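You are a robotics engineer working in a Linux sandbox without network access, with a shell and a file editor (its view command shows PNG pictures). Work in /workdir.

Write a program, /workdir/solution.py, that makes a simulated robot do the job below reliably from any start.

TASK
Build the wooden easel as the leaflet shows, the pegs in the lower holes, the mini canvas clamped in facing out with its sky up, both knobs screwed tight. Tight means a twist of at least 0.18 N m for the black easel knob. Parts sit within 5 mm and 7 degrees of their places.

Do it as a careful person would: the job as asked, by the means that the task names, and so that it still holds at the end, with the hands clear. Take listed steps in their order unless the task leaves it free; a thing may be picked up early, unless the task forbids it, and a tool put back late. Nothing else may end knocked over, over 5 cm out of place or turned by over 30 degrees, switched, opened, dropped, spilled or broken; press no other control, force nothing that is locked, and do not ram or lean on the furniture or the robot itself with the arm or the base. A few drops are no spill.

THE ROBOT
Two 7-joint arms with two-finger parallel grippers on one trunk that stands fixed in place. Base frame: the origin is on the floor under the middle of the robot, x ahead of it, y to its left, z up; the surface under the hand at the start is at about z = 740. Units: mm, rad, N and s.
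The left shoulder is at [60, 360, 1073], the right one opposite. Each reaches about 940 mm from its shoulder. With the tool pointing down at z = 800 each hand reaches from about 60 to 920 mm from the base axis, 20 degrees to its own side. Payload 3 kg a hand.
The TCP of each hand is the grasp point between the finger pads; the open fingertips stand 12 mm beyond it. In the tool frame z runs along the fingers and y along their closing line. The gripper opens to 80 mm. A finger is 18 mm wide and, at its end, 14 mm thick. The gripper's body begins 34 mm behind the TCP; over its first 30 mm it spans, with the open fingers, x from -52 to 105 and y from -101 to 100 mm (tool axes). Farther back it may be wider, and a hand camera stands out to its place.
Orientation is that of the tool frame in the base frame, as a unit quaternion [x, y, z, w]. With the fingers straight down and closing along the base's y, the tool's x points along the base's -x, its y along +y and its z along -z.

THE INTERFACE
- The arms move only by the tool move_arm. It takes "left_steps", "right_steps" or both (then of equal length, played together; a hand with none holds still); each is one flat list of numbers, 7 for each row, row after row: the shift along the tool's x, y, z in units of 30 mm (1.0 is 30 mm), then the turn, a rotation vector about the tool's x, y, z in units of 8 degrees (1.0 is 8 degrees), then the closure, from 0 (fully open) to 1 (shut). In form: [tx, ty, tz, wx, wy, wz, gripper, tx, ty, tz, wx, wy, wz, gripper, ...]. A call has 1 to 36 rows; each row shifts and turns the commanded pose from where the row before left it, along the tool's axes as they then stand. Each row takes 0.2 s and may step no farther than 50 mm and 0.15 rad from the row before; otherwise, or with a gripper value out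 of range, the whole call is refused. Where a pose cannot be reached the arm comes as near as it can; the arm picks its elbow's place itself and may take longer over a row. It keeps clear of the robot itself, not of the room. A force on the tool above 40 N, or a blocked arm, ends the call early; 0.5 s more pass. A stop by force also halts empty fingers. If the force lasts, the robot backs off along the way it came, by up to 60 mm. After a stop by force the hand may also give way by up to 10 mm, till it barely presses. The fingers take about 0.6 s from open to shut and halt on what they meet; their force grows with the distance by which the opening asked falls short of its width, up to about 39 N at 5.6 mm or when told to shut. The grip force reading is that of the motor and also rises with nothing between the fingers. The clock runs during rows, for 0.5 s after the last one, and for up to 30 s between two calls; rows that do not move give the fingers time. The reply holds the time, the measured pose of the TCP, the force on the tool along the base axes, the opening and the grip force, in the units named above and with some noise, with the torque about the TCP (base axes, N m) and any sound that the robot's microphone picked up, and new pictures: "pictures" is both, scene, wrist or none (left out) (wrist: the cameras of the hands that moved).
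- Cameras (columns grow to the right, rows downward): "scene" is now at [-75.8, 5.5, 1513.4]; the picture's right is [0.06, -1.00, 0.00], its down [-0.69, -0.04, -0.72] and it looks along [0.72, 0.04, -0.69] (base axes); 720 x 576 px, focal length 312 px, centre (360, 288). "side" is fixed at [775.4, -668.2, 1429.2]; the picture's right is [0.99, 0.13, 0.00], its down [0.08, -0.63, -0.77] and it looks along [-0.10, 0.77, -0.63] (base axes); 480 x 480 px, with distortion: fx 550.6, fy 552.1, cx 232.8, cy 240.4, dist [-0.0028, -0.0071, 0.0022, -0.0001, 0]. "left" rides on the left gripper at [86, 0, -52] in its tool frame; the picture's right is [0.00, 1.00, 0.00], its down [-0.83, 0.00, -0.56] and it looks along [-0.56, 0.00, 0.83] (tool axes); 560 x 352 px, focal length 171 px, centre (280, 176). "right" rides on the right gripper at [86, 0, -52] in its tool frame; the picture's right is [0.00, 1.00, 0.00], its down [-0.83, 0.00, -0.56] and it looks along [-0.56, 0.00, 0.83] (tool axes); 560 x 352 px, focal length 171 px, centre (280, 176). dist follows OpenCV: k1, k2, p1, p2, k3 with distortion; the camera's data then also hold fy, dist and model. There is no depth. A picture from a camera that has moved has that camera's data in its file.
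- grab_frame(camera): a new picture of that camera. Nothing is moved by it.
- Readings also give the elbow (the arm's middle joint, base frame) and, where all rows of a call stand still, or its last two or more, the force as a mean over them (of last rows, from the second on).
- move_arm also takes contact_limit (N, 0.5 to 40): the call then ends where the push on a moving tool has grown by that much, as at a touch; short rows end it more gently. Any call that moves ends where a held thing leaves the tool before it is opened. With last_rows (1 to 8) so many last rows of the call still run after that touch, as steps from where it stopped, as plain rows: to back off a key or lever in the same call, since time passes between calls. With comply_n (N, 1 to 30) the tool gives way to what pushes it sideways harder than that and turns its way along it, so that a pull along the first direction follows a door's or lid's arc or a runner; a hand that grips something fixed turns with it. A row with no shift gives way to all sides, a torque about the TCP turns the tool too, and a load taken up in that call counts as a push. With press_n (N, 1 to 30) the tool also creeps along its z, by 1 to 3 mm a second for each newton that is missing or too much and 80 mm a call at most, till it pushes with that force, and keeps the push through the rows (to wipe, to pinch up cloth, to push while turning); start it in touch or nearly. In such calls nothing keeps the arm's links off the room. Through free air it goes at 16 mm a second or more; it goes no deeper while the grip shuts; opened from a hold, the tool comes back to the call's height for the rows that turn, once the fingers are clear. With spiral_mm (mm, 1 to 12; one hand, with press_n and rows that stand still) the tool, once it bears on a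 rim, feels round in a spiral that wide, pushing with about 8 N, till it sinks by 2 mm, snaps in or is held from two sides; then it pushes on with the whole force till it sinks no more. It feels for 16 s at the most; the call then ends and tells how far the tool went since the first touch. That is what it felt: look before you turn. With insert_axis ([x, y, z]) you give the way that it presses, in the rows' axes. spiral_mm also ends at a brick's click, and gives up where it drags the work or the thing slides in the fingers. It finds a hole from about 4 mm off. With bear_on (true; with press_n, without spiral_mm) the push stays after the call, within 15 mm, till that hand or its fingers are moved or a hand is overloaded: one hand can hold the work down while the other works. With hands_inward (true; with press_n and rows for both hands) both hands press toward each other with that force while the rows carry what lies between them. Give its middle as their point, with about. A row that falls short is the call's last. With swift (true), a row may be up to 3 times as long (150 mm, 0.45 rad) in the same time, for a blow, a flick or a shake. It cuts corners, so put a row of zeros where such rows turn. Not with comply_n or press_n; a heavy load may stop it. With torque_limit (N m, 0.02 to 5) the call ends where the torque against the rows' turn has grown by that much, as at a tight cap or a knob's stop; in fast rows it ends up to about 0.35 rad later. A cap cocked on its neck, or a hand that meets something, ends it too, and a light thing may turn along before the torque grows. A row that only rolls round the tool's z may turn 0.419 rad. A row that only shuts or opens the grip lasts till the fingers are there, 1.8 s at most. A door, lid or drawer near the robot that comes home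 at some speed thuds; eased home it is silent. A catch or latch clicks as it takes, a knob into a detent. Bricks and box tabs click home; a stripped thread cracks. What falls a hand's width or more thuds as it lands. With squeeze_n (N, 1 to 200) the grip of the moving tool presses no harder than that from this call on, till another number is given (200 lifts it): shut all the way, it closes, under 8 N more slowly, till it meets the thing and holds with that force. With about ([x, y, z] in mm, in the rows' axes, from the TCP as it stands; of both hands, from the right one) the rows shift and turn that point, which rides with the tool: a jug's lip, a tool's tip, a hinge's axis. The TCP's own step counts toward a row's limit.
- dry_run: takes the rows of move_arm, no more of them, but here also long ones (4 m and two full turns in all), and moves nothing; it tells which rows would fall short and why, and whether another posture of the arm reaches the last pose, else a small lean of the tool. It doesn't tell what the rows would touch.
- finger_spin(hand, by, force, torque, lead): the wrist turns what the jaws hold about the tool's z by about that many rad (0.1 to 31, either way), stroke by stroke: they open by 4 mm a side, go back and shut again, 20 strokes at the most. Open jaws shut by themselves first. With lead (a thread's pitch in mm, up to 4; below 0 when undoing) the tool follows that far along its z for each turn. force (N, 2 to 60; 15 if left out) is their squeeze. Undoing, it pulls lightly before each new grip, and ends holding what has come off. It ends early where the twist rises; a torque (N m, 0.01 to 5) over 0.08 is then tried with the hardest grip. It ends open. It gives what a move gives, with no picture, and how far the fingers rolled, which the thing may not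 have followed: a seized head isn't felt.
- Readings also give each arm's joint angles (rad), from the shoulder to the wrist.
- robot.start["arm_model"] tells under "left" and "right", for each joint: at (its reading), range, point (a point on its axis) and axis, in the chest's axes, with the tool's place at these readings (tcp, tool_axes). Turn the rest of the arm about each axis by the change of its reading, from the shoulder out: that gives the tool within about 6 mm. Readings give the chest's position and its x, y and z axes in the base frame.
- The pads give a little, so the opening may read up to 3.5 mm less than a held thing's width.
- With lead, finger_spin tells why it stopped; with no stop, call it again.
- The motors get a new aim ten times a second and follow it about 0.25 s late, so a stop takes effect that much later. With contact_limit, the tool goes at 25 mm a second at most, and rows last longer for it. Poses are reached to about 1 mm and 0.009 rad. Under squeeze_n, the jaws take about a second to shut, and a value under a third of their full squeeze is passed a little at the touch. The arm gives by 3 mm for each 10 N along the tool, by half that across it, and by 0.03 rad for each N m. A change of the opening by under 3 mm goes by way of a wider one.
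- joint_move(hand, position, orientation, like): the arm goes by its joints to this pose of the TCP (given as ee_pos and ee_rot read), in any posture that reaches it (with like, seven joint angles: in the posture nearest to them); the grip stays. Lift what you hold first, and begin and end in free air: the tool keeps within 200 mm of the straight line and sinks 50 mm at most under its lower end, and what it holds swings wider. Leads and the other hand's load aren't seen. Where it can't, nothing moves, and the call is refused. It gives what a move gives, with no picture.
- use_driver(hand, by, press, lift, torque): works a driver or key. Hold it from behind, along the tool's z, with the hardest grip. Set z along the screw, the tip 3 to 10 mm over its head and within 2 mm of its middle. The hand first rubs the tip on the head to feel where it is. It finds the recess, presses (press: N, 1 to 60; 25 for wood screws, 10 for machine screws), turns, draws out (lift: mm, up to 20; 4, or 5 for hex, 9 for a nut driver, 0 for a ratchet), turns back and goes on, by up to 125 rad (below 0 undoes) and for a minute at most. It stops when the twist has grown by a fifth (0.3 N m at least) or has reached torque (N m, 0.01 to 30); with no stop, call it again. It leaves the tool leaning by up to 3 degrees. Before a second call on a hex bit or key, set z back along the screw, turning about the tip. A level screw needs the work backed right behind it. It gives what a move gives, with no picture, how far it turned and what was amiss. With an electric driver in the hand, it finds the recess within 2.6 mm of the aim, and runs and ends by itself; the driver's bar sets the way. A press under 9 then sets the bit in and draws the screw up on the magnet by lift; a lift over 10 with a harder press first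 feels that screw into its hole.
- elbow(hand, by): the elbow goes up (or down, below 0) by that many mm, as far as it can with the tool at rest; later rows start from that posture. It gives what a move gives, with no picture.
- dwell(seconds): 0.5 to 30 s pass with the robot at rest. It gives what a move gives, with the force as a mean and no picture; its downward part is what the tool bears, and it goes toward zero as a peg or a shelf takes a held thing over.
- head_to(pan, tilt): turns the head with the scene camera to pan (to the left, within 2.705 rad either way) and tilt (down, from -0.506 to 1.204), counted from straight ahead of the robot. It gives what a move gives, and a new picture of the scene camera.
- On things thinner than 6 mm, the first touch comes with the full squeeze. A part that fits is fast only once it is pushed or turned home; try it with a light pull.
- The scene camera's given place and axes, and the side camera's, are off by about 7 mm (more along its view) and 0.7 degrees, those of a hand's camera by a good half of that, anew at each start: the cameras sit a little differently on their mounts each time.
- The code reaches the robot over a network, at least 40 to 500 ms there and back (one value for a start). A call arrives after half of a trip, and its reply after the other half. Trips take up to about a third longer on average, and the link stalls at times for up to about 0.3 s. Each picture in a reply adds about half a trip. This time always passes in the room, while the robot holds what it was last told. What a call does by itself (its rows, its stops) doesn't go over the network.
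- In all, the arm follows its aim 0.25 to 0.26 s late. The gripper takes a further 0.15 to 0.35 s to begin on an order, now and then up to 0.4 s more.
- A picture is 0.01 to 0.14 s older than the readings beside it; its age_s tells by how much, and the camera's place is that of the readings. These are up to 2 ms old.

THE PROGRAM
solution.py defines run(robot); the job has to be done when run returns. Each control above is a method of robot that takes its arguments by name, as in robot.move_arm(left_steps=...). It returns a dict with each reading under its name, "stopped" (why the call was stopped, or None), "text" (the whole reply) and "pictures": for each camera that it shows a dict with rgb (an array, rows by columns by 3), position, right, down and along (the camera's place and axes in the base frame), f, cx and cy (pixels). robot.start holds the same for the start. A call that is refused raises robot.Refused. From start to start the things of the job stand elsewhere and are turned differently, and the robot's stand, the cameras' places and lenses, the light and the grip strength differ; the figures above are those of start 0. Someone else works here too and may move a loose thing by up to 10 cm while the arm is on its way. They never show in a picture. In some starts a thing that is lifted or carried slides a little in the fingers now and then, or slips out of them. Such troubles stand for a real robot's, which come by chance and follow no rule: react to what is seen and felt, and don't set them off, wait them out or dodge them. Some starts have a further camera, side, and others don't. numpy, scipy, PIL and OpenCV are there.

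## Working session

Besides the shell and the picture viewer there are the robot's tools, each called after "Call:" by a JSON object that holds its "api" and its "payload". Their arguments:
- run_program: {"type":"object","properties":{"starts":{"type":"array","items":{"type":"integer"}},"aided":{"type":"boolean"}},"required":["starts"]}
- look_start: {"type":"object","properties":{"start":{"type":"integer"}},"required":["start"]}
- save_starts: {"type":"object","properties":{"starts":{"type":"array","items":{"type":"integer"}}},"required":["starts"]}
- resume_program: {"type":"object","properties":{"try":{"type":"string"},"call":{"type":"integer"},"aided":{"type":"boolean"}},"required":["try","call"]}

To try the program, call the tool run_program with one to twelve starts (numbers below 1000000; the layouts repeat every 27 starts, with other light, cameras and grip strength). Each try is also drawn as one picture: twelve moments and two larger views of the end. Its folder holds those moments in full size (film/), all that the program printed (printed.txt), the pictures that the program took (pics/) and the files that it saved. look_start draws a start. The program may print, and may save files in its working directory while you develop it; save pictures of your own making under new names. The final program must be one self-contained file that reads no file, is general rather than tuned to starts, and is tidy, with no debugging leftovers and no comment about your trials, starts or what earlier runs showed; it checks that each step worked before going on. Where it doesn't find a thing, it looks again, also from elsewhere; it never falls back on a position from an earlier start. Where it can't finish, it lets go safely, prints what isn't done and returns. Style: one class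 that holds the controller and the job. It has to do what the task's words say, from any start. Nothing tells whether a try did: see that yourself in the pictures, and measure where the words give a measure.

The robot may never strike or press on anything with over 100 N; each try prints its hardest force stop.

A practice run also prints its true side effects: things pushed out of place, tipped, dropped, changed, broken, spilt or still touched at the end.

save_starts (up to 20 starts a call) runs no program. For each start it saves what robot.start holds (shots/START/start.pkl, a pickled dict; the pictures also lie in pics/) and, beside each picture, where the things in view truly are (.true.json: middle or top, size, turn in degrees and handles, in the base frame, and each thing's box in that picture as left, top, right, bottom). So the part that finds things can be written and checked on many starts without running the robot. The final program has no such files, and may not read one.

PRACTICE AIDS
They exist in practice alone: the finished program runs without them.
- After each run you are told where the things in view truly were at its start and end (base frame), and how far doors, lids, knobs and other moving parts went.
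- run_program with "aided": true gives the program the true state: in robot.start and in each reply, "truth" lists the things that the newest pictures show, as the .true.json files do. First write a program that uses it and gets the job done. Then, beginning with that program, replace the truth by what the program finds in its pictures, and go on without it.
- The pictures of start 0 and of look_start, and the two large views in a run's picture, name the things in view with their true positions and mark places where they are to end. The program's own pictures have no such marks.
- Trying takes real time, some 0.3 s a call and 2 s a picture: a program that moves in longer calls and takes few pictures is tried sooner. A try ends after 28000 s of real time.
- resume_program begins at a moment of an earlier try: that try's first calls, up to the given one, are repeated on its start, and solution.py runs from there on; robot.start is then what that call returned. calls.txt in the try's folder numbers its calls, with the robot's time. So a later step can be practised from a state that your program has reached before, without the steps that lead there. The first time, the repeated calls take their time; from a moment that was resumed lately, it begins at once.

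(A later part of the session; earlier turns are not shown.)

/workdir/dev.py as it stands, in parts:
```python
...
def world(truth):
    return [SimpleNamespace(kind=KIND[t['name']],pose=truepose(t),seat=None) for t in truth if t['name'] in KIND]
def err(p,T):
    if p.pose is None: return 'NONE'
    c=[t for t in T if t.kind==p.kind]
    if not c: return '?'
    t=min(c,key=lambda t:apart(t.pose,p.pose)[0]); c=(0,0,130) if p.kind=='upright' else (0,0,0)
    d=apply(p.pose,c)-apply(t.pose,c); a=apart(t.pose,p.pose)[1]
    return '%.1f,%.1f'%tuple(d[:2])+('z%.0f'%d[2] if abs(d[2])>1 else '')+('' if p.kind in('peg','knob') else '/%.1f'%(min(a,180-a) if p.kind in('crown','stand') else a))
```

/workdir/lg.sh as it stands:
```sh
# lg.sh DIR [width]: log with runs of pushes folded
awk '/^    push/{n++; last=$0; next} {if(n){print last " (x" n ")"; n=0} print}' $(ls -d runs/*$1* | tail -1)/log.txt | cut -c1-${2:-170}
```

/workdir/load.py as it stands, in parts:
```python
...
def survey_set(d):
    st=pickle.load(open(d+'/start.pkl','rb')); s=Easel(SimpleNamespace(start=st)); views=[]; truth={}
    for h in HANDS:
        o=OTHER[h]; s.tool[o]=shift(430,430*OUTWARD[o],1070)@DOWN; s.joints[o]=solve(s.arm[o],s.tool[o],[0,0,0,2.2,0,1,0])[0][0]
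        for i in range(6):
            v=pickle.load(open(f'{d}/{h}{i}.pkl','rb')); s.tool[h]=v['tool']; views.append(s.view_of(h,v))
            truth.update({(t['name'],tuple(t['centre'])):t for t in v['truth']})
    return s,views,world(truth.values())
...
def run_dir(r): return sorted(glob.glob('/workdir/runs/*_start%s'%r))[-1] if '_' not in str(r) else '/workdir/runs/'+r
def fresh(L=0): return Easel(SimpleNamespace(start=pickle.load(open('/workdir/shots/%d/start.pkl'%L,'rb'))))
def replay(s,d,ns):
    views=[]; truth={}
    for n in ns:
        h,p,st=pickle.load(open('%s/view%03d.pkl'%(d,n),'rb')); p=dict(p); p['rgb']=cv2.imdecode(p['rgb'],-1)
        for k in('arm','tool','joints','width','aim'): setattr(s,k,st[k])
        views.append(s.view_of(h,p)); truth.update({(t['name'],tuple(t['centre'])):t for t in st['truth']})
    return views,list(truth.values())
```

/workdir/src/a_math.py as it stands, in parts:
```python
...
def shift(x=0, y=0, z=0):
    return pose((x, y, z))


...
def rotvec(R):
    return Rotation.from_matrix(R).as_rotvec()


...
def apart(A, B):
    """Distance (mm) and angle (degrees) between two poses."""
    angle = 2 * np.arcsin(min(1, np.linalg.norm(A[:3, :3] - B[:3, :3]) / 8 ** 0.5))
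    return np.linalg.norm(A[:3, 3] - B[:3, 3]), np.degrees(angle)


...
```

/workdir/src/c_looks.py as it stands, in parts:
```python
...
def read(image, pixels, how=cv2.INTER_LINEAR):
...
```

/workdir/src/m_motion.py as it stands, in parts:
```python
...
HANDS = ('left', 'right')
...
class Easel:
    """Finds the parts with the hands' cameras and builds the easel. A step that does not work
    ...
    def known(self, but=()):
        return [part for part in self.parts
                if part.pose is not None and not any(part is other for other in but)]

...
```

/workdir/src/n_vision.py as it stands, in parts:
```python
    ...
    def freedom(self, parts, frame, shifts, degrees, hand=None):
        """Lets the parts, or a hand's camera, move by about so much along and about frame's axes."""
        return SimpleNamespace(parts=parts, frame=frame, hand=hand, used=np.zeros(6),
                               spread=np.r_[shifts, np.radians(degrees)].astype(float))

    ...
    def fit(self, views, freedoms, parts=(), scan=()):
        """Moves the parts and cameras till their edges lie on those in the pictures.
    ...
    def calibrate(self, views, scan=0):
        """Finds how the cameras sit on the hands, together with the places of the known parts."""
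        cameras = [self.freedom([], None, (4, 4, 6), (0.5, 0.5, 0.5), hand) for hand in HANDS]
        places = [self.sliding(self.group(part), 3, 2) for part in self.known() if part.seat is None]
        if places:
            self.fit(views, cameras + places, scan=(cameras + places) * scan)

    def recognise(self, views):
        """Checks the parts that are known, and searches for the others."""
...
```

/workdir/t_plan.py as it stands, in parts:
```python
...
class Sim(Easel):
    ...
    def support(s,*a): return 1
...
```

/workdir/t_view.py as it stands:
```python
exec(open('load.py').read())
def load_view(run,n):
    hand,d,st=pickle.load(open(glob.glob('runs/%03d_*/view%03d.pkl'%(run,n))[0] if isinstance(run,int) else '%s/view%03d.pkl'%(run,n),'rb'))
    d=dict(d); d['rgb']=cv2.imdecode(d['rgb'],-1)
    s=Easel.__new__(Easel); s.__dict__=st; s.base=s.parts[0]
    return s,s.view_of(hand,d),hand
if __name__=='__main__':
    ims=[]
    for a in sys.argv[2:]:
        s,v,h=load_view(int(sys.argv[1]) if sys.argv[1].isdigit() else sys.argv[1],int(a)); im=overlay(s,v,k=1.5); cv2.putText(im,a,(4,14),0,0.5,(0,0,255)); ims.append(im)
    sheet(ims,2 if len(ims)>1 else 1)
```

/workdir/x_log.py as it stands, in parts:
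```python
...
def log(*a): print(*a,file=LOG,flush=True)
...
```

Call:
{"api": "run_program", "payload": {"starts": [170,171,172,173,175,176,178,179,181,182], "aided": true}}

```text
start 170: the program ran to its end; ended at 2832 s after 1294 calls; force stops 0; side effects: none; picture: runs/041_start170/film.png
truly, at the start (base frame, mm): easel base middle [789.0, -11.0, 770.0], turned 91.0 degrees; easel upright middle [554.0, 37.0, 748.0], turned 86.0 degrees; ledge peg middle [782.0, -196.0, 764.0], turned -122.0 degrees; easel upright middle [621.0, 18.0, 748.0], turned 86.0 degrees; ledge peg middle [632.0, -422.0, 764.0], turned 103.0 degrees; brush trough middle [580.0, 294.0, 747.0], turned -99.0 degrees; canvas ledge middle [678.0, 290.0, 751.0], turned -87.0 degrees; dark canvas clamp middle [768.0, 289.0, 751.0], turned -84.0 degrees; crown rail middle [880.0, 340.0, 746.0], turned -65.0 degrees; mini canvas middle [771.0, -315.0, 815.0], turned -111.0 degrees; black easel knob middle [612.0, -266.0, 782.0], turned -79.0 degrees; black easel knob middle [622.0, -313.0, 782.0], turned -79.0 degrees; fittings block middle [608.0, -247.0, 760.0], turned -79.0 degrees; slotted canvas block middle [771.0, -315.0, 757.0], turned -111.0 degrees
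truly, at the end (base frame, mm): easel base middle [609.0, -11.0, 770.0], turned -90.0 degrees; easel upright middle [639.0, -71.0, 895.0], turned -90.0 degrees; ledge peg middle [622.0, -71.0, 828.0], turned -94.0 degrees; easel upright middle [639.0, 49.0, 895.0], turned -90.0 degrees; ledge peg middle [622.0, 49.0, 829.0], turned 62.0 degrees; brush trough middle [606.0, -11.0, 806.0], turned -90.0 degrees; canvas ledge middle [621.0, -10.0, 847.0], turned -90.0 degrees; dark canvas clamp middle [645.0, -11.0, 981.0], turned -90.0 degrees; crown rail middle [659.0, -11.0, 1005.0], turned -90.0 degrees; mini canvas middle [625.0, -9.0, 915.0], turned -90.0 degrees; black easel knob middle [661.0, -71.0, 1021.0], turned -103.0 degrees; black easel knob middle [692.0, -220.0, 753.0], turned -91.0 degrees; black canvas cradle middle [632.0, -517.0, 748.0], turned -90.0 degrees; fittings block middle [609.0, -248.0, 760.0], turned -78.0 degrees; black canvas cradle middle [632.0, -587.0, 748.0], turned -90.0 degrees
Trouble: the peg slipped out of the fingers
Trouble: the peg was dropped for practice
Trouble: the peg is not where it was
Trouble: the ledge was dropped for practice
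Trouble: the ledge slipped out of the fingers
Trouble: the crown was dropped for practice
Trouble: the knob was dropped for practice
Trouble: the knob cannot be brought to its place
Trouble: the knob cannot be brought to its place
Trouble: the knob cannot be brought to its place

start 171: the program ran to its end; ended at 1618 s after 985 calls; force stops 0; side effects: ez clamp is still touched; picture: runs/041_start171/film.png
truly, at the start (base frame, mm): easel base middle [777.0, -30.0, 770.0], turned 90.0 degrees; easel upright middle [570.0, 1.0, 748.0], turned 101.0 degrees; ledge peg middle [542.0, -306.0, 764.0], turned 62.0 degrees; easel upright middle [667.0, 20.0, 748.0], turned 91.0 degrees; ledge peg middle [898.0, -75.0, 764.0], turned -118.0 degrees; brush trough middle [592.0, 355.0, 747.0], turned -83.0 degrees; canvas ledge middle [701.0, 336.0, 751.0], turned -83.0 degrees; dark canvas clamp middle [804.0, 207.0, 751.0], turned 79.0 degrees; crown rail middle [836.0, 403.0, 746.0], turned 92.0 degrees; mini canvas middle [852.0, -265.0, 815.0], turned -84.0 degrees; black easel knob middle [640.0, -334.0, 782.0], turned -123.0 degrees; black easel knob middle [614.0, -375.0, 782.0], turned -123.0 degrees; fittings block middle [650.0, -318.0, 760.0], turned -123.0 degrees; slotted canvas block middle [852.0, -265.0, 757.0], turned -84.0 degrees; black canvas cradle middle [632.0, -517.0, 748.0], turned -90.0 degrees; palm tree canvas middle [805.0, -585.0, 788.0], turned -90.0 degrees
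truly, at the end (base frame, mm): easel base middle [611.0, -10.0, 770.0], turned -90.0 degrees; easel upright middle [639.0, -70.0, 895.0], turned -89.0 degrees; ledge peg middle [623.0, 49.0, 828.0], turned -92.0 degrees; easel upright middle [638.0, 50.0, 895.0], turned -89.0 degrees; ledge peg middle [623.0, -71.0, 828.0], turned 89.0 degrees; brush trough middle [608.0, -10.0, 806.0], turned -89.0 degrees; canvas ledge middle [622.0, -11.0, 847.0], turned -89.0 degrees; dark canvas clamp middle [653.0, -9.0, 1037.0], turned -89.0 degrees; crown rail middle [836.0, 403.0, 746.0], turned 92.0 degrees; mini canvas middle [625.0, -10.0, 915.0], turned -89.0 degrees; black easel knob middle [640.0, -334.0, 782.0], turned -123.0 degrees; black easel knob middle [614.0, -375.0, 782.0], turned -123.0 degrees; black canvas cradle middle [632.0, -517.0, 748.0], turned -90.0 degrees; fittings block middle [650.0, -318.0, 760.0], turned -123.0 degrees; black canvas cradle middle [632.0, -587.0, 748.0], turned -90.0 degrees; slotted canvas block middle [852.0, -265.0, 757.0], turned -84.0 degrees
Trouble: the upright is not where it was
Trouble: the canvas does not reach the table
Trouble: the hand meets something on its way to the ledge
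Trouble: the ledge is not where it was
Trouble: the hand meets something on its way to the ledge
Trouble: the clamp does not go in

start 172: the program ran to its end; ended at 1845 s after 854 calls; force stops 0; side effects: none; picture: runs/041_start172/film.png
truly, at the start (base frame, mm): easel base middle [783.0, 8.0, 770.0], turned 102.0 degrees; easel upright middle [556.0, 34.0, 748.0], turned 86.0 degrees; ledge peg middle [680.0, -175.0, 764.0], turned 125.0 degrees; easel upright middle [627.0, -35.0, 748.0], turned 87.0 degrees; ledge peg middle [608.0, -251.0, 764.0], turned -133.0 degrees; brush trough middle [580.0, 310.0, 747.0], turned -97.0 degrees; canvas ledge middle [677.0, 282.0, 751.0], turned -88.0 degrees; dark canvas clamp middle [765.0, 300.0, 751.0], turned -81.0 degrees; crown rail middle [858.0, 284.0, 746.0], turned -83.0 degrees; mini canvas middle [810.0, -310.0, 815.0], turned -65.0 degrees; black easel knob middle [672.0, -313.0, 782.0], turned -99.0 degrees; black easel knob middle [664.0, -361.0, 782.0], turned -99.0 degrees; fittings block middle [675.0, -294.0, 760.0], turned -99.0 degrees; slotted canvas block middle [810.0, -310.0, 757.0], turned -65.0 degrees
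truly, at the end (base frame, mm): easel base middle [610.0, -7.0, 770.0], turned -90.0 degrees; easel upright middle [638.0, 53.0, 895.0], turned -92.0 degrees; ledge peg middle [622.0, 53.0, 829.0], turned -100.0 degrees; easel upright middle [638.0, -67.0, 895.0], turned -90.0 degrees; ledge peg middle [623.0, -66.0, 828.0], turned 87.0 degrees; brush trough middle [608.0, -7.0, 806.0], turned -90.0 degrees; canvas ledge middle [620.0, -7.0, 847.0], turned -90.0 degrees; dark canvas clamp middle [642.0, -7.0, 981.0], turned -90.0 degrees; crown rail middle [656.0, -7.0, 1006.0], turned -90.0 degrees; mini canvas middle [624.0, -7.0, 915.0], turned -90.0 degrees; black easel knob middle [658.0, 53.0, 1022.0], turned -95.0 degrees; black easel knob middle [658.0, -66.0, 1022.0], turned -105.0 degrees; black canvas cradle middle [632.0, -517.0, 748.0], turned -90.0 degrees; black canvas cradle middle [632.0, -587.0, 748.0], turned -90.0 degrees; fittings block middle [674.0, -293.0, 760.0], turned -99.0 degrees
Trouble: the hand meets something on its way to the trough
Trouble: the crown was dropped for practice
Trouble: the knob was dropped for practice
The easel is built.

start 173: the program ran to its end; ended at 1905 s after 835 calls; force stops 0; side effects: none; picture: runs/041_start173/film.png
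truly, at the start (base frame, mm): easel base middle [755.0, 33.0, 770.0], turned 90.0 degrees; easel upright middle [541.0, 56.0, 748.0], turned 92.0 degrees; ledge peg middle [649.0, -367.0, 764.0], turned -11.0 degrees; easel upright middle [594.0, 14.0, 748.0], turned 97.0 degrees; ledge peg middle [774.0, -192.0, 764.0], turned -20.0 degrees; brush trough middle [587.0, 328.0, 747.0], turned -88.0 degrees; canvas ledge middle [681.0, 320.0, 751.0], turned 93.0 degrees; dark canvas clamp middle [796.0, 295.0, 751.0], turned -88.0 degrees; crown rail middle [883.0, 313.0, 746.0], turned -78.0 degrees; mini canvas middle [754.0, -307.0, 815.0], turned -92.0 degrees; black easel knob middle [598.0, -254.0, 782.0], turned -118.0 degrees; black easel knob middle [575.0, -297.0, 782.0], turned -118.0 degrees; fittings block middle [608.0, -237.0, 760.0], turned -118.0 degrees; slotted canvas block middle [754.0, -307.0, 757.0], turned -92.0 degrees
truly, at the end (base frame, mm): easel base middle [611.0, 0.0, 770.0], turned -90.0 degrees; easel upright middle [640.0, 60.0, 895.0], turned -90.0 degrees; ledge peg middle [624.0, 60.0, 828.0], turned 119.0 degrees; easel upright middle [640.0, -60.0, 895.0], turned -90.0 degrees; ledge peg middle [624.0, -59.0, 829.0], turned 89.0 degrees; brush trough middle [609.0, 0.0, 806.0], turned -90.0 degrees; canvas ledge middle [623.0, 0.0, 847.0], turned -90.0 degrees; dark canvas clamp middle [646.0, 0.0, 981.0], turned -90.0 degrees; crown rail middle [660.0, 1.0, 1005.0], turned 90.0 degrees; mini canvas middle [627.0, -1.0, 915.0], turned -90.0 degrees; black easel knob middle [662.0, 60.0, 1021.0], turned 130.0 degrees; black easel knob middle [662.0, -60.0, 1021.0], turned 95.0 degrees; black canvas cradle middle [632.0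, -517.0, 748.0], turned -90.0 degrees; fittings block middle [608.0, -237.0, 760.0], turned -118.0 degrees; black canvas cradle middle [632.0, -587.0, 748.0], turned -90.0 degrees
Trouble: the peg was dropped for practice
Trouble: the trough is not where it was
Trouble: the knob was dropped for practice
The easel is built.

start 175: the program ran to its end; ended at 827 s after 474 calls; force stops 0; side effects: ez peg1 on the floor; picture: runs/041_start175/film.png
truly, at the start (base frame, mm): easel base middle [773.0, -38.0, 770.0], turned 91.0 degrees; easel upright middle [543.0, 10.0, 748.0], turned 86.0 degrees; ledge peg middle [707.0, -208.0, 764.0], turned 70.0 degrees; easel upright middle [630.0, -10.0, 748.0], turned 94.0 degrees; ledge peg middle [900.0, -312.0, 764.0], turned 25.0 degrees; brush trough middle [583.0, 332.0, 747.0], turned -98.0 degrees; canvas ledge middle [699.0, 274.0, 751.0], turned -86.0 degrees; dark canvas clamp middle [791.0, 208.0, 751.0], turned -90.0 degrees; crown rail middle [867.0, 379.0, 746.0], turned -144.0 degrees; mini canvas middle [800.0, -275.0, 815.0], turned -90.0 degrees; black easel knob middle [610.0, -330.0, 782.0], turned -85.0 degrees; black easel knob middle [614.0, -377.0, 782.0], turned -85.0 degrees; fittings block middle [608.0, -310.0, 760.0], turned -85.0 degrees; slotted canvas block middle [800.0, -275.0, 757.0], turned -90.0 degrees; black canvas cradle middle [632.0, -517.0, 748.0], turned -90.0 degrees
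truly, at the end (base frame, mm): easel base middle [609.0, -10.0, 770.0], turned -90.0 degrees; easel upright middle [639.0, 52.0, 895.0], turned -90.0 degrees; ledge peg middle [623.0, -69.0, 829.0], turned -92.0 degrees; easel upright middle [639.0, -67.0, 895.0], turned -90.0 degrees; ledge peg middle [515.0, 623.0, 7.0], turned -153.0 degrees; brush trough middle [607.0, -9.0, 806.0], turned -90.0 degrees; canvas ledge middle [699.0, 274.0, 751.0], turned -86.0 degrees; dark canvas clamp middle [791.0, 208.0, 751.0], turned -90.0 degrees; crown rail middle [867.0, 379.0, 746.0], turned -144.0 degrees; mini canvas middle [800.0, -275.0, 815.0], turned -90.0 degrees; black easel knob middle [610.0, -330.0, 782.0], turned -85.0 degrees; black easel knob middle [614.0, -377.0, 782.0], turned -85.0 degrees; fittings block middle [608.0, -310.0, 760.0], turned -85.0 degrees; black canvas cradle middle [632.0, -517.0, 748.0], turned -90.0 degrees; black canvas cradle middle [632.0, -587.0, 748.0], turned -90.0 degrees
Trouble: the upright was dropped for practice
Trouble: the peg was dropped for practice
Trouble: the peg is not to be seen
Trouble: the peg is not to be seen
Trouble: the peg is not to be seen

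start 176: the program ran to its end; ended at 1931 s after 875 calls; force stops 0; side effects: none; picture: runs/041_start176/film.png
truly, at the start (base frame, mm): easel base middle [755.0, 12.0, 770.0], turned -88.0 degrees; easel upright middle [542.0, -37.0, 748.0], turned 92.0 degrees; ledge peg middle [665.0, -316.0, 764.0], turned -31.0 degrees; easel upright middle [614.0, -6.0, 748.0], turned 101.0 degrees; ledge peg middle [902.0, -288.0, 764.0], turned 152.0 degrees; brush trough middle [589.0, 285.0, 747.0], turned -98.0 degrees; canvas ledge middle [691.0, 264.0, 751.0], turned -95.0 degrees; dark canvas clamp middle [778.0, 270.0, 751.0], turned -90.0 degrees; crown rail middle [916.0, 301.0, 746.0], turned -21.0 degrees; mini canvas middle [783.0, -240.0, 815.0], turned -82.0 degrees; black easel knob middle [607.0, -295.0, 782.0], turned -83.0 degrees; black easel knob middle [613.0, -343.0, 782.0], turned -83.0 degrees; fittings block middle [605.0, -275.0, 760.0], turned -83.0 degrees; slotted canvas block middle [783.0, -240.0, 757.0], turned -82.0 degrees; black canvas cradle middle [632.0, -517.0, 748.0], turned -90.0 degrees
truly, at the end (base frame, mm): easel base middle [612.0, -8.0, 770.0], turned -90.0 degrees; easel upright middle [640.0, -67.0, 895.0], turned -90.0 degrees; ledge peg middle [625.0, -67.0, 828.0], turned -89.0 degrees; easel upright middle [640.0, 52.0, 895.0], turned -92.0 degrees; ledge peg middle [625.0, 53.0, 828.0], turned 91.0 degrees; brush trough middle [610.0, -7.0, 806.0], turned -90.0 degrees; canvas ledge middle [623.0, -8.0, 847.0], turned -90.0 degrees; dark canvas clamp middle [644.0, -7.0, 981.0], turned -90.0 degrees; crown rail middle [658.0, -8.0, 1006.0], turned -90.0 degrees; mini canvas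 middle [626.0, -6.0, 915.0], turned -90.0 degrees; black easel knob middle [660.0, 52.0, 1022.0], turned 85.0 degrees; black easel knob middle [660.0, -67.0, 1022.0], turned 127.0 degrees; fittings block middle [603.0, -275.0, 760.0], turned -82.0 degrees; black canvas cradle middle [632.0, -517.0, 748.0], turned -90.0 degrees; black canvas cradle middle [632.0, -587.0, 748.0], turned -90.0 degrees
Trouble: the canvas does not reach the table
Trouble: the peg was dropped for practice
Trouble: the knob was dropped for practice
The easel is built.

start 178: the program ran to its end; ended at 2115 s after 911 calls; force stops 1, the hardest at 40 N; side effects: none; picture: runs/041_start178/film.png
truly, at the start (base frame, mm): easel base middle [757.0, -29.0, 770.0], turned 89.0 degrees; easel upright middle [560.0, 22.0, 748.0], turned 98.0 degrees; ledge peg middle [686.0, -342.0, 764.0], turned -57.0 degrees; easel upright middle [647.0, 17.0, 748.0], turned 92.0 degrees; ledge peg middle [632.0, -410.0, 764.0], turned 19.0 degrees; brush trough middle [585.0, 274.0, 747.0], turned -79.0 degrees; canvas ledge middle [689.0, 309.0, 751.0], turned -86.0 degrees; dark canvas clamp middle [792.0, 281.0, 751.0], turned -70.0 degrees; crown rail middle [909.0, 352.0, 746.0], turned -115.0 degrees; mini canvas middle [772.0, -312.0, 815.0], turned -77.0 degrees; black easel knob middle [615.0, -309.0, 782.0], turned -88.0 degrees; black easel knob middle [617.0, -357.0, 782.0], turned -88.0 degrees; fittings block middle [614.0, -289.0, 760.0], turned -88.0 degrees; slotted canvas block middle [772.0, -312.0, 757.0], turned -77.0 degrees; black canvas cradle middle [632.0, -517.0, 748.0], turned -90.0 degrees; black canvas cradle middle [632.0, -587.0, 748.0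], turned -90.0 degrees
truly, at the end (base frame, mm): easel base middle [611.0, -12.0, 770.0], turned -91.0 degrees; easel upright middle [640.0, -72.0, 895.0], turned -90.0 degrees; ledge peg middle [623.0, -72.0, 829.0], turned 93.0 degrees; easel upright middle [641.0, 48.0, 895.0], turned -90.0 degrees; ledge peg middle [625.0, 48.0, 829.0], turned -63.0 degrees; brush trough middle [609.0, -12.0, 806.0], turned -91.0 degrees; canvas ledge middle [623.0, -12.0, 847.0], turned -91.0 degrees; dark canvas clamp middle [646.0, -12.0, 981.0], turned -90.0 degrees; crown rail middle [660.0, -12.0, 1005.0], turned 90.0 degrees; mini canvas middle [627.0, -11.0, 915.0], turned -90.0 degrees; black easel knob middle [662.0, -72.0, 1021.0], turned -113.0 degrees; black easel knob middle [663.0, 47.0, 1021.0], turned 124.0 degrees; fittings block middle [614.0, -289.0, 760.0], turned -88.0 degrees; black canvas cradle middle [632.0, -517.0, 748.0], turned -90.0 degrees; black canvas cradle middle [632.0, -587.0, 748.0], turned -90.0 degrees
Trouble: the upright is not where it was
Trouble: the upright slipped out of the fingers
Trouble: the peg was dropped for practice
Trouble: the ledge slipped out of the fingers
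The easel is built.

start 179: the program ran to its end; ended at 2061 s after 1040 calls; force stops 0; side effects: none; picture: runs/041_start179/film.png
truly, at the start (base frame, mm): easel base middle [840.0, 165.0, 770.0], turned -4.0 degrees; easel upright middle [631.0, 154.0, 748.0], turned 93.0 degrees; ledge peg middle [769.0, -220.0, 764.0], turned -69.0 degrees; easel upright middle [685.0, 111.0, 748.0], turned 87.0 degrees; ledge peg middle [699.0, -56.0, 764.0], turned -39.0 degrees; brush trough middle [640.0, 439.0, 747.0], turned -85.0 degrees; canvas ledge middle [740.0, 375.0, 751.0], turned -90.0 degrees; dark canvas clamp middle [816.0, 352.0, 751.0], turned -87.0 degrees; crown rail middle [940.0, 396.0, 746.0], turned -102.0 degrees; mini canvas middle [892.0, -176.0, 815.0], turned -96.0 degrees; black easel knob middle [627.0, -222.0, 782.0], turned -104.0 degrees; black easel knob middle [615.0, -269.0, 782.0], turned -104.0 degrees; fittings block middle [632.0, -203.0, 760.0], turned -104.0 degrees; slotted canvas block middle [892.0, -176.0, 757.0], turned -96.0 degrees; black canvas cradle middle [682.0, -417.0, 748.0], turned -90.0 degrees
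truly, at the end (base frame, mm): easel base middle [661.0, 40.0, 770.0], turned -90.0 degrees; easel upright middle [691.0, -19.0, 895.0], turned -90.0 degrees; ledge peg middle [673.0, 100.0, 829.0], turned 89.0 degrees; easel upright middle [691.0, 101.0, 895.0], turned -90.0 degrees; ledge peg middle [673.0, -20.0, 829.0], turned 98.0 degrees; brush trough middle [659.0, 40.0, 806.0], turned -90.0 degrees; canvas ledge middle [673.0, 40.0, 847.0], turned -90.0 degrees; dark canvas clamp middle [697.0, 42.0, 981.0], turned -90.0 degrees; crown rail middle [710.0, 42.0, 1005.0], turned 90.0 degrees; mini canvas middle [678.0, 39.0, 915.0], turned -90.0 degrees; black easel knob middle [734.0, -190.0, 782.0], turned -95.0 degrees; black easel knob middle [732.0, -240.0, 782.0], turned -92.0 degrees; black canvas cradle middle [682.0, -417.0, 748.0], turned -90.0 degrees; black canvas cradle middle [682.0, -487.0, 748.0], turned -90.0 degrees; long molding middle [645.0, -643.0, 757.0], turned -90.0 degrees
Trouble: the upright was dropped for practice
Trouble: the peg was dropped for practice
Trouble: the crown is not where it was
Trouble: the knob cannot be brought to its place
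Trouble: the knob is not where it was
Trouble: the knob is not to be seen
Trouble: the knob is not to be seen

start 181: the program ran to its end; ended at 1451 s after 792 calls; force stops 0; side effects: none; picture: runs/041_start181/film.png
truly, at the start (base frame, mm): easel base middle [785.0, -8.0, 770.0], turned 119.0 degrees; easel upright middle [564.0, -16.0, 748.0], turned 82.0 degrees; ledge peg middle [586.0, -205.0, 764.0], turned -152.0 degrees; easel upright middle [623.0, 6.0, 748.0], turned 94.0 degrees; ledge peg middle [822.0, -189.0, 764.0], turned -125.0 degrees; brush trough middle [577.0, 296.0, 747.0], turned -92.0 degrees; canvas ledge middle [697.0, 305.0, 751.0], turned -87.0 degrees; dark canvas clamp middle [775.0, 258.0, 751.0], turned -90.0 degrees; crown rail middle [903.0, 372.0, 746.0], turned 68.0 degrees; mini canvas middle [761.0, -290.0, 815.0], turned -73.0 degrees; black easel knob middle [633.0, -353.0, 782.0], turned -107.0 degrees; black easel knob middle [619.0, -399.0, 782.0], turned -107.0 degrees; fittings block middle [639.0, -334.0, 760.0], turned -107.0 degrees; slotted canvas block middle [761.0, -290.0, 757.0], turned -73.0 degrees
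truly, at the end (base frame, mm): easel base middle [609.0, -11.0, 770.0], turned -90.0 degrees; easel upright middle [638.0, 50.0, 895.0], turned -90.0 degrees; ledge peg middle [623.0, -71.0, 828.0], turned -91.0 degrees; easel upright middle [639.0, -70.0, 895.0], turned -90.0 degrees; ledge peg middle [621.0, 49.0, 828.0], turned 66.0 degrees; brush trough middle [606.0, -10.0, 806.0], turned -90.0 degrees; canvas ledge middle [621.0, -10.0, 847.0], turned -90.0 degrees; dark canvas clamp middle [645.0, -11.0, 981.0], turned -90.0 degrees; crown rail middle [636.0, 170.0, 752.0], turned -36.0 degrees; mini canvas middle [625.0, -12.0, 915.0], turned -90.0 degrees; black easel knob middle [633.0, -353.0, 782.0], turned -107.0 degrees; black easel knob middle [619.0, -399.0, 782.0], turned -107.0 degrees; fittings block middle [639.0, -334.0, 760.0], turned -107.0 degrees; black canvas cradle middle [632.0, -517.0, 748.0], turned -90.0 degrees; black canvas cradle middle [632.0, -587.0, 748.0], turned -90.0 degrees
Trouble: the upright slipped out of the fingers
Trouble: the upright is not where it was
Trouble: the peg was dropped for practice
Trouble: the peg does not lie in the fingers as it should
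Trouble: the ledge slipped out of the fingers
Trouble: the crown was dropped for practice
Trouble: no hand gets at the crown
Trouble: no hand gets at the crown
Trouble: no hand gets at the crown

start 182: the program ran to its end; ended at 2239 s after 1140 calls; force stops 0; side effects: none; picture: runs/041_start182/film.png
truly, at the start (base frame, mm): easel base middle [753.0, 22.0, 770.0], turned -94.0 degrees; easel upright middle [560.0, -46.0, 748.0], turned 93.0 degrees; ledge peg middle [743.0, -139.0, 764.0], turned 129.0 degrees; easel upright middle [623.0, 4.0, 748.0], turned 90.0 degrees; ledge peg middle [853.0, -159.0, 764.0], turned 39.0 degrees; brush trough middle [587.0, 278.0, 747.0], turned -96.0 degrees; canvas ledge middle [684.0, 305.0, 751.0], turned -91.0 degrees; dark canvas clamp middle [788.0, 339.0, 751.0], turned 85.0 degrees; crown rail middle [861.0, 268.0, 746.0], turned -90.0 degrees; mini canvas middle [796.0, -286.0, 815.0], turned -67.0 degrees; black easel knob middle [623.0, -293.0, 782.0], turned -126.0 degrees; black easel knob middle [595.0, -332.0, 782.0], turned -126.0 degrees; fittings block middle [635.0, -277.0, 760.0], turned -126.0 degrees; slotted canvas block middle [796.0, -286.0, 757.0], turned -67.0 degrees
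truly, at the end (base frame, mm): easel base middle [611.0, -11.0, 770.0], turned -90.0 degrees; easel upright middle [639.0, -71.0, 895.0], turned -90.0 degrees; ledge peg middle [623.0, -71.0, 828.0], turned -90.0 degrees; easel upright middle [638.0, 49.0, 895.0], turned -92.0 degrees; ledge peg middle [623.0, 49.0, 829.0], turned -98.0 degrees; brush trough middle [608.0, -12.0, 806.0], turned -90.0 degrees; canvas ledge middle [622.0, -11.0, 847.0], turned -90.0 degrees; dark canvas clamp middle [643.0, -11.0, 981.0], turned -90.0 degrees; crown rail middle [658.0, -10.0, 1006.0], turned -90.0 degrees; mini canvas middle [625.0, -12.0, 915.0], turned -90.0 degrees; black easel knob middle [659.0, 49.0, 1022.0], turned -69.0 degrees; black easel knob middle [660.0, -71.0, 1021.0], turned 82.0 degrees; black canvas cradle middle [632.0, -517.0, 748.0], turned -90.0 degrees; fittings block middle [635.0, -278.0, 760.0], turned -126.0 degrees; black canvas cradle middle [632.0, -587.0, 748.0], turned -90.0 degrees
Trouble: the trough slipped out of the fingers
Trouble: the clamp is not where it was
Trouble: the crown slipped out of the fingers
Trouble: the crown was dropped for practice
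Trouble: the knob was dropped for practice
Trouble: a peg does not go home
The easel is built.
```

```bash
cd /workdir; for r in 171; do sh lg.sh 041_start$r 200 | grep -B5 -A1 "TROUBLE" | grep -v "^   [a-z]* [0-9.]* " ; done
```

```text
survey c43 t66 cpu28 views12 room116 -5.2,-3.5,-0.5|-0.5,-0.2,0.2 1.1,6.2,-0.2|0.1,-0.5,-0.5
TAKE c43 t66 upright left firm0 >660,580,0
  confirm v13 m0.57 d7.4,0.0 e-1.6,-7.3,0.0 y-11.0 t90/90
  confirm v14 m0.38 d- NONE
TROUBLE c53 the upright is not where it was @ set_base>clear_site><genexpr>>put_aside>relocate>take>take>take>confirm>confirm
  inspect v26 m7.4,0.8 base d0.0,0.0 e-1.7,-0.4,-0.1 y0.5 t0/0 upright d0.0,0.2,1.8 e79.7,8.5,148.9 y-0.5 t9/90 lean -1.5,-3.1
--
TAKE c218 t445 canvas right firm0 >851,-265,-83
  confirm v44 m0.92 d0.6,0.1 e-0.6,1.0,0.5 y0.3 t0/0
  confirm v45 m0.66 d3.8,0.0 e-4.1,1.4,0.5 y0.3 t0/0
  held w15.6 f35 3.3,0.0,0.0|0.0,-0.1,0.0
    push -1.4,-1.1,45.6>-8: -1.4,-1.7,22.2 F0.5,-0.9,-0.7 (x1)
TROUBLE c230 the canvas does not reach the table @ gather_pegs>reach_past_canvas>relocate>set_down
    push 1.0,-0.1,45.7>-8: 0.4,-0.6,0.4 F-0.1,-1.1,0.2 (x1)
--
  inspect v90 m9.5,3.5 base d1.0,0.6 e-3.5,-0.9,-0.1 y0.7 t0/0 peg d-1.1,-0.0,-3.2 e2.9,-0.0,0.1 t80 lean 0.5,0.2 -0.2,1.0
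    push -1.3,0.5,16.8>-5: -0.3,0.9,-5.7 F0.3,-0.5,-0.5 (x3)
  inspect v92 m8.0,3.3 base d1.0,0.3 e-2.8,-1.7,-0.1 y0.4 t0/0 peg d1.0,0.1,-0.4 e-2.1,-0.5,-0.2 t84 lean 0.2,0.0 -0.6,3.8
TAKE c631 t1040 ledge left firm0 
  confirm v93 m0.83 d1.5,0.2 e-3.4,-2.1,0.5 y0.6 t0/0
TROUBLE c636 the hand meets something on its way to the ledge @ fit_part>take>take>take
survey c678 t1114 cpu2 views11 room113 -5.2,-3.5,-0.5|-0.5,-0.2,0.2 1.1,6.2,-0.2|0.1,-0.5,-0.5
TAKE c678 t1114 ledge left firm0 
  confirm v105 m0.32 d- NONE
TROUBLE c682 the ledge is not where it was @ fit_part>take>take>take>confirm>confirm
  inspect v116 m7.2,0.2 base d2.1,0.0 e-2.7,-1.6,-0.1 y0.4 t0/0 ledge d3.7,-0.8,-1.9 e-82.0,-349.2,95.0 y-6.5 t10/0 lean -3.1,2.5 0.5,-0.2
survey c722 t1193 cpu7 views11 room112 -5.2,-3.5,-0.5|-0.5,-0.2,0.2 1.1,6.2,-0.2|0.1,-0.5,-0.5
TAKE c722 t1193 ledge left firm0 
  confirm v117 m0.70 d7.8,0.1 e4.8,2.6,2.4 y0.4 t0/0
TROUBLE c728 the hand meets something on its way to the ledge @ fit_part>take>take>take
survey c776 t1291 cpu2 views12 room94 -5.2,-3.5,-0.5|-0.5,-0.2,0.2 1.1,6.2,-0.2|0.1,-0.5,-0.5
--
    push -0.5,0.0,6.4>-5: -0.6,-0.3,4.9 F-0.2,0.9,-0.6 (x4)
  inspect v151 m7.5,4.9 base d1.2,0.1 e-3.4,-2.8,-0.1 y0.7 t0/0 clamp d0.0,0.0,2.3 e0.8,-0.6,7.6 y-0.7 t10/10 lean -0.3,0.7 -1.6,0.5
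    push 0.4,-0.1,8.7>-5: 0.3,0.8,7.2 F0.7,0.3,1.1 (x4)
  inspect v153 m7.6,5.2 base d1.0,0.0 e-3.5,-1.7,-0.1 y0.8 t0/0 clamp d-0.9,0.1,-0.1 e1.1,-0.5,7.5 y-0.8 t10/11 lean -1.7,0.4 -0.7,-3.2
    push -1.2,-1.7,8.9>-5: -0.6,-0.8,7.0 F0.4,0.1,1.3 (x4)
TROUBLE c986 the clamp does not go in @ fit_part
CAP
```

```bash
cd /workdir; sh lg.sh 041_start171 230 | sed -n '2,24p'; for r in 170 172 173 175 176 178 179 181 182; do sh lg.sh 041_start$r 260 | sed -n '2,3p' | cut -c1-260; done
```

```text
survey c43 t66 cpu28 views12 room116 -5.2,-3.5,-0.5|-0.5,-0.2,0.2 1.1,6.2,-0.2|0.1,-0.5,-0.5
   bas 0.53 -3.3,-2.9/0.6 tro 0.53 4.3,-3.1/0.4 led 0.60 -2.7,-3.3/0.3 cla 0.62 -3.3,-2.5/0.1 can 0.57 -2.9,0.9/0.1 sta 0.56 -2.3,-1.3/0.4 kno 0.57 -0.1,0.3 kno 0.61 -3.5,-0.3 blo 0.61 -1.4,0.3/0.6 upr 0.30 4.1,-2.7/0.1 upr 0.46 -
TAKE c43 t66 upright left firm0 >660,580,0
  confirm v13 m0.57 d7.4,0.0 e-1.6,-7.3,0.0 y-11.0 t90/90
  confirm v14 m0.38 d- NONE
TROUBLE c53 the upright is not where it was @ set_base>clear_site><genexpr>>put_aside>relocate>take>take>take>confirm>confirm
  inspect v26 m7.4,0.8 base d0.0,0.0 e-1.7,-0.4,-0.1 y0.5 t0/0 upright d0.0,0.2,1.8 e79.7,8.5,148.9 y-0.5 t9/90 lean -1.5,-3.1
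survey c100 t180 cpu11 views12 room134 -5.2,-3.5,-0.5|-0.5,-0.2,0.2 1.1,6.2,-0.2|0.1,-0.5,-0.5
   bas 0.52 -1.7,-0.4/0.5 tro 0.49 5.5,-3.7/0.4 led 0.54 -2.4,-3.5/0.3 cla 0.59 -2.6,-2.1/0.0 can 0.37 -1.0,-0.5/0.3 sta 0.55 -1.6,-0.6/0.4 kno 0.52 -1.9,-0.5 kno 0.58 -1.9,-1.2 blo 0.57 -0.9,-0.1/0.3 upr 0.31 3.4,-2.1/0.1 upr 0.4
TAKE c100 t180 upright left firm10 >660,580,0
  confirm v27 m0.87 d6.5,0.1 e-2.6,-3.6,0.0 y-11.0 t90/90
  confirm v28 m0.92 d4.4,0.2 e-3.5,-1.8,0.0 y-16.0 t90/90
  held w15.3 f35 1.4,0.0,-0.1|0.0,-0.1,-0.0
    push -1.0,-0.2,44.5>-8: -1.1,-1.4,0.1 F0.8,-0.8,-0.2 (x1)
  confirm v29 m0.89 d5.2,0.1 e1.5,-3.2,0.0 y0.0 t90/90
TAKE c118 t227 upright left press0 >612,61,90
  confirm v30 m0.63 d5.1,0.0 e2.9,-3.1,0.0 y-1.0 t90/90
  confirm v31 m0.51 d5.3,0.1 e4.3,-6.9,0.0 y77.0 t90/90
  held w40.5 f1 -1.8,-4.5,-5.0|-0.3,0.3,0.2
  confirm v32 m0.60 d5.9,1.2 e4.6,-1.2,0.0 y-90.0 t90/90
TAKE c132 t258 upright left firm10 >660,520,0
  confirm v33 m0.57 d6.4,0.7 e-2.3,-4.7,0.0 y-90.0 t90/90
  confirm v34 m0.92 d5.0,0.5 e-4.0,-5.6,0.0 y-10.0 t90/90
survey c44 t65 cpu30 views12 room126 4.0,3.0,-1.6|-0.4,0.2,-0.4 1.4,-0.1,-1.9|0.4,-0.0,0.3
   bas 0.85 0.3,-0.8/0.5 tro 0.91 -0.6,0.5/0.2 led 0.90 0.0,1.0/0.5 cla 0.91 0.1,1.1/0.3 can 0.89 1.2,-1.2/0.5 sta 0.79 1.0,-1.0/0.8 kno 0.82 0.6,-1.6 kno 0.83 0.4,-1.8 blo 0.87 0.6,-1.0/0.6 upr 0.73 -0.4,-0.2/0.4 upr 0.69 -0.0,-0.4/0.4 cro 0.94 0.3,0.7/0.4 pe
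survey c44 t70 cpu27 views12 room149 -3.0,0.3,-0.7|0.6,-0.3,-0.1 -2.9,1.7,-2.0|0.4,0.0,0.4
   bas 0.69 0.3,-0.3/0.4 tro 0.90 0.6,-0.3/0.1 led 0.91 0.7,-0.3/0.2 cla 0.92 0.6,-0.6/0.1 can 0.76 -0.1,1.7/0.0 sta 0.77 0.0,1.4/0.1 kno 0.80 0.3,1.2 kno 0.77 -0.4,0.4 blo 0.83 -0.4,1.5/0.2 upr 0.69 -0.1,0.4/0.2 upr 0.64 0.6,0.3/0.4 cro 0.88 1.0,-0.8/0.1 peg 
survey c44 t68 cpu28 views12 room134 4.2,-5.4,-5.5|0.3,-0.0,0.2 -0.2,3.4,-2.5|-0.1,0.3,0.0
   bas 0.80 -0.1,-0.8/0.1 tro 0.83 0.1,-0.5/0.5 led 0.86 -0.9,-1.0/0.0 cla 0.86 -0.4,-1.1/0.2 can 0.81 1.6,-0.9/0.1 sta 0.73 1.1,-0.8/0.1 kno 0.81 1.7,-0.6 kno 0.80 1.5,-1.1 blo 0.85 0.8,-0.4/0.3 upr 0.67 0.5,-0.9/0.3 upr 0.70 0.4,-1.2/0.1 cro 0.83 -0.8,-0.3/0
survey c44 t59 cpu29 views12 room121 3.7,0.6,-4.9|-0.3,0.1,0.0 -1.3,0.1,-0.7|0.2,0.6,0.1
   bas 0.81 -0.9,-0.3/0.3 tro 0.90 0.1,0.9/0.2 led 0.89 1.0,0.6/0.4 cla 0.92 0.7,0.6/0.6 can 0.79 -1.6,0.1/0.1 sta 0.82 -1.3,0.0/0.0 kno 0.84 -2.1,0.5 kno 0.82 -1.8,-0.4 blo 0.91 -1.7,0.5/0.0 upr 0.75 -0.9,0.5/0.4 upr 0.76 -1.2,0.2/0.4 cro 0.85 0.9,0.6/0.4 peg
survey c44 t58 cpu27 views12 room145 0.8,-3.1,1.4|0.1,0.1,-0.4 0.1,0.7,2.2|-0.1,0.2,0.1
   bas 0.74 0.7,-0.1/0.2 tro 0.89 1.3,-1.2/0.4 led 0.89 1.5,-1.2/0.2 cla 0.89 1.5,-0.6/0.2 can 0.84 0.0,0.9/0.2 sta 0.80 0.2,0.7/0.0 kno 0.76 -0.2,0.6 kno 0.80 -0.6,1.3 blo 0.87 -0.5,0.6/0.1 upr 0.74 0.4,0.5/0.3 upr 0.74 -0.2,-0.0/0.0 cro 0.85 0.7,-0.9/0.3 peg
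survey c43 t67 cpu29 views12 room122 2.1,-1.3,-0.4|0.0,-0.2,0.4 -2.1,1.5,-7.3|-0.2,-0.6,0.1
   bas 0.82 -0.5,-0.3/0.4 tro 0.88 0.3,0.3/0.4 led 0.90 1.0,0.3/0.0 cla 0.91 0.9,-0.4/0.3 can 0.85 -0.5,-1.5/0.6 sta 0.78 -0.5,-2.0/0.4 kno 0.80 -0.3,-1.3 kno 0.81 -0.5,-1.4 blo 0.86 -0.3,-0.7/0.4 upr 0.67 0.2,-0.3/0.6 upr 0.64 0.1,-0.9/0.7 cro 0.88 1.3,-0.3/0
survey c43 t66 cpu30 views12 room157 -1.9,1.4,2.5|0.4,-0.1,-0.5 0.9,-0.9,3.4|-0.3,-0.2,-0.1
   bas 0.82 0.6,-0.9/0.3 tro 0.96 -0.2,-1.6/0.3 led 0.91 0.8,-1.3/0.0 cla 0.94 -0.4,-0.8/0.3 can 0.78 0.6,0.8/0.2 sta 0.79 0.4,0.5/0.1 kno 0.82 0.7,0.4 kno 0.76 0.1,-0.5 blo 0.86 0.5,0.3/0.0 upr 0.77 0.5,-1.1/0.2 upr 0.77 -0.1,-1.0/0.0 cro 0.95 -0.0,-1.3/0.3 p
survey c44 t62 cpu28 views12 room129 -3.0,-1.3,-2.4|0.3,-0.5,0.2 0.9,2.9,-1.0|-0.0,-0.1,0.1
   bas 0.79 0.7,-0.1/0.5 tro 0.91 0.1,0.5/0.3 led 0.87 0.2,0.3/0.3 cla 0.93 0.6,0.2/0.1 can 0.87 1.1,-1.0/0.3 sta 0.84 1.1,-1.3/0.4 kno 0.86 0.3,-1.6 kno 0.83 0.1,-1.4 blo 0.90 0.1,-1.2/0.1 upr 0.71 0.4,-0.3/0.3 upr 0.72 0.5,-0.9/0.4 cro 0.90 -0.3,0.2/0.0 peg 
survey c44 t63 cpu29 views12 room112 -2.8,-2.1,-10.2|0.2,0.1,0.1 2.0,-5.4,-5.3|-0.2,-0.2,0.6
   bas 0.85 0.3,-0.2/0.7 tro 0.93 0.1,0.6/0.3 led 0.93 1.2,1.1/0.3 cla 0.91 1.2,1.0/0.0 can 0.84 -0.9,-1.6/0.1 sta 0.84 -1.2,-1.3/0.0 kno 0.82 -1.2,-0.1 kno 0.83 -0.7,-0.7 blo 0.88 -0.7,-0.3/0.5 upr 0.80 -0.8,-0.2/0.0 upr 0.77 -0.2,-0.2/0.6 cro 0.86 1.8,0.2/0.
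```

```bash
cd /workdir; cat t_v2.py t_zoom.py t_vis2.py | cut -c1-240
```

```text
__name__='x'
exec(open('t_view.py').read())
ims=[]
for a in sys.argv[1:]:
    r,n=a.split(':'); s,v,h=load_view(sorted(glob.glob('runs/*_start'+r))[-1] if '_' not in r else 'runs/'+r,int(n)); im=overlay(s,v,k=1.25); cv2.putText(im,a,(4,14),0,0.5,(0,0,255)); ims.append(im)
sheet(ims,2 if len(ims)>1 else 1)
__name__='x'
exec(open('t_view.py').read())
VERBOSE=True; ims=[]
for a in sys.argv[1:]:
    r,n,kind,*z=a.split(':'); s,v,h=load_view(sorted(glob.glob('runs/*_start'+r))[-1] if '_' not in r else 'runs/'+r,int(n))
    p=min([p for p in s.known() if p.kind.startswith(kind)],key=lambda p:np.linalg.norm((p.pose@bulk(p.kind)[0])[:3,3]-s.tool[h][:3,3]))
    f=s.sliding([p],2.5,1.5) if s.held[h] is not p and p.seat is None else s.freedom([p],p.pose,(1.5,1.5,1.5),(.5,.5,.5)); s.fit([v],[f],scan=[f]); print(a,end=''); print('   -> %.2f'%s.support([v],p))
    tr=s.traces([v],[p]); miss,height=nearest_edge(*s.measure(tr,[],2)[:2]); U=s.project(v,apply(p.pose,tr[0].points))
    x,y,k=map(float,z[0].split(',')) if z else (280,176,1.25)
    M=np.array([[k,0,350-k*x],[0,k,220-k*y]]); im=cv2.warpAffine(v.image[...,::-1].astype(np.uint8),M,(700,440),flags=cv2.INTER_CUBIC)
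    for u,m,hh in zip(U,miss,height): cv2.circle(im,tuple(np.round(M@(*u,1)).astype(int).tolist()),1,(0,255,0) if abs(m)<1 and hh>.06 else (0,0,255) if hh>.06 else (255,0,255),-1)
    ims.append(im)
sheet(ims,2 if len(ims)>1 else 1)
exec(open('load.py').read())
for r in sys.argv[1:]:
    d=run_dir(r); t=time.time()
    if '027' in d: s,views,T=survey_set(d)
    else:
        n=int(open(d+'/log.txt').readline().split('views')[1].split()[0]); s=fresh(); views,T=replay(s,d,range(1,n+1)); T=world(T)
    s.recognise(views)
    E=[]
    for p in s.parts:
        m=s.support(views,p) if p.pose is not None else 0; e=err(p,T)
        if m<0.5 or e=='NONE' or (e!='?' and ('z' in e or np.hypot(*map(float,e.split('/')[0].split(',')))>3 or (p.kind!='upright' and '/' in e and float(e.split('/')[1])>1.5))): E.append('%s %.2f %s'%(p.kind,m,e))
    print(r,'%.0fs room%d'%(time.time()-t,len(s.room)),E,flush=True)
    cv2.imwrite('v/map%s.png'%r,draw(s.parts,r,0.26,extra=s.room,outline=s.outline)); pickle.dump((s.room,s.outline),open('v/room%s.pkl'%r,'wb'))
```

```bash
cd /workdir; cat > t_cal.py <<'EOF'
exec(open('load.py').read())
def six(T): return ','.join('%.1f'%x for x in np.r_[T[:3,3],np.degrees(rotvec(T[:3,:3]))])
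def load(r):
    d=run_dir(r)
    if '027' in d: return survey_set(d)
    n=int([l for l in open(d+'/log.txt') if l.startswith('survey')][0].split('views')[1].split()[0]); s=fresh(); views,T=replay(s,d,range(1,n+1)); return s,views,world(T)
if sys.argv[0].endswith('t_cal.py'):
  _c=Easel.calibrate
  def cal(s,views,*a):
    _c(s,views,*a); print('  cal',a,*[six(s.mounting[h]) for h in HANDS],'base',err(s.base,T),'m %.2f'%np.mean([s.support(views,p) for p in s.known()]),['%.2f'%np.mean([s.support([v for v in views if v.hand==h],p) for p in s.known()]) for h in HANDS])
  Easel.calibrate=cal
  for r in sys.argv[1:]:
    s,views,T=load(r); s.recognise(views)
    for _ in range(3): s.calibrate(views,2)
    # from the truth
    for p in s.known():
        c=[t for t in T if t.kind==p.kind]
        if c and p.kind not in('upright','crown','stand'): p.pose=min(c,key=lambda t:apart(t.pose,p.pose)[0]).pose
    s.mounting=dict.fromkeys(HANDS,shift()); cams=[s.freedom([], None, (4, 4, 6), (0.5, 0.5, 0.5), hand) for hand in HANDS]
    s.fit(views,cams,s.known(),scan=cams*3); print(' truth',*[six(s.mounting[h]) for h in HANDS])
    for _ in range(3): s.calibrate(views)
EOF
export OMP_NUM_THREADS=1 OPENBLAS_NUM_THREADS=1; python t_cal.py 171
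```

```text
  cal (2,) -8.5,-0.1,-3.0,0.0,0.1,0.0 1.7,6.0,0.0,-0.3,-0.4,-0.4 base -4.4,-3.8/0.5 m 0.51 ['0.55', '0.46']
  cal () -8.3,-2.0,-1.1,-0.4,0.1,0.1 1.5,6.4,-0.0,-0.1,-0.4,-0.5 base -4.1,-3.5/0.6 m 0.52 ['0.53', '0.49']
  cal () -5.2,-3.5,-0.5,-0.5,-0.2,0.2 1.1,6.2,-0.2,0.1,-0.5,-0.5 base -3.3,-2.9/0.6 m 0.54 ['0.46', '0.49']
  cal (2,) -3.2,-3.9,-0.1,-0.4,-0.3,0.2 -0.0,4.8,0.3,0.0,-0.6,-0.5 base -2.0,-0.7/0.6 m 0.68 ['0.53', '0.68']
  cal (2,) -1.9,-4.2,-0.3,-0.2,-0.4,0.3 -0.2,4.6,0.1,0.0,-0.6,-0.3 base -1.3,-0.5/0.4 m 0.73 ['0.58', '0.78']
  cal (2,) -0.7,-5.4,-0.4,-0.2,-0.4,0.4 -0.8,4.6,0.0,-0.0,-0.5,-0.2 base -0.5,-0.2/0.3 m 0.80 ['0.74', '0.75']
 truth -1.3,-5.5,-0.7,-0.2,-0.3,0.4 -1.9,2.5,-0.4,-0.3,-0.4,-0.2
  cal () -0.7,-5.5,-0.4,-0.2,-0.4,0.4 -0.9,4.4,0.0,-0.0,-0.5,-0.2 base -0.4,-0.2/0.3 m 0.80 ['0.75', '0.75']
  cal () -0.7,-5.5,-0.4,-0.2,-0.4,0.4 -0.9,4.6,0.0,-0.0,-0.5,-0.2 base -0.5,-0.2/0.3 m 0.80 ['0.74', '0.75']
  cal () -0.7,-5.5,-0.4,-0.2,-0.4,0.4 -0.9,4.6,0.0,-0.0,-0.5,-0.2 base -0.5,-0.2/0.3 m 0.80 ['0.74', '0.75']
```

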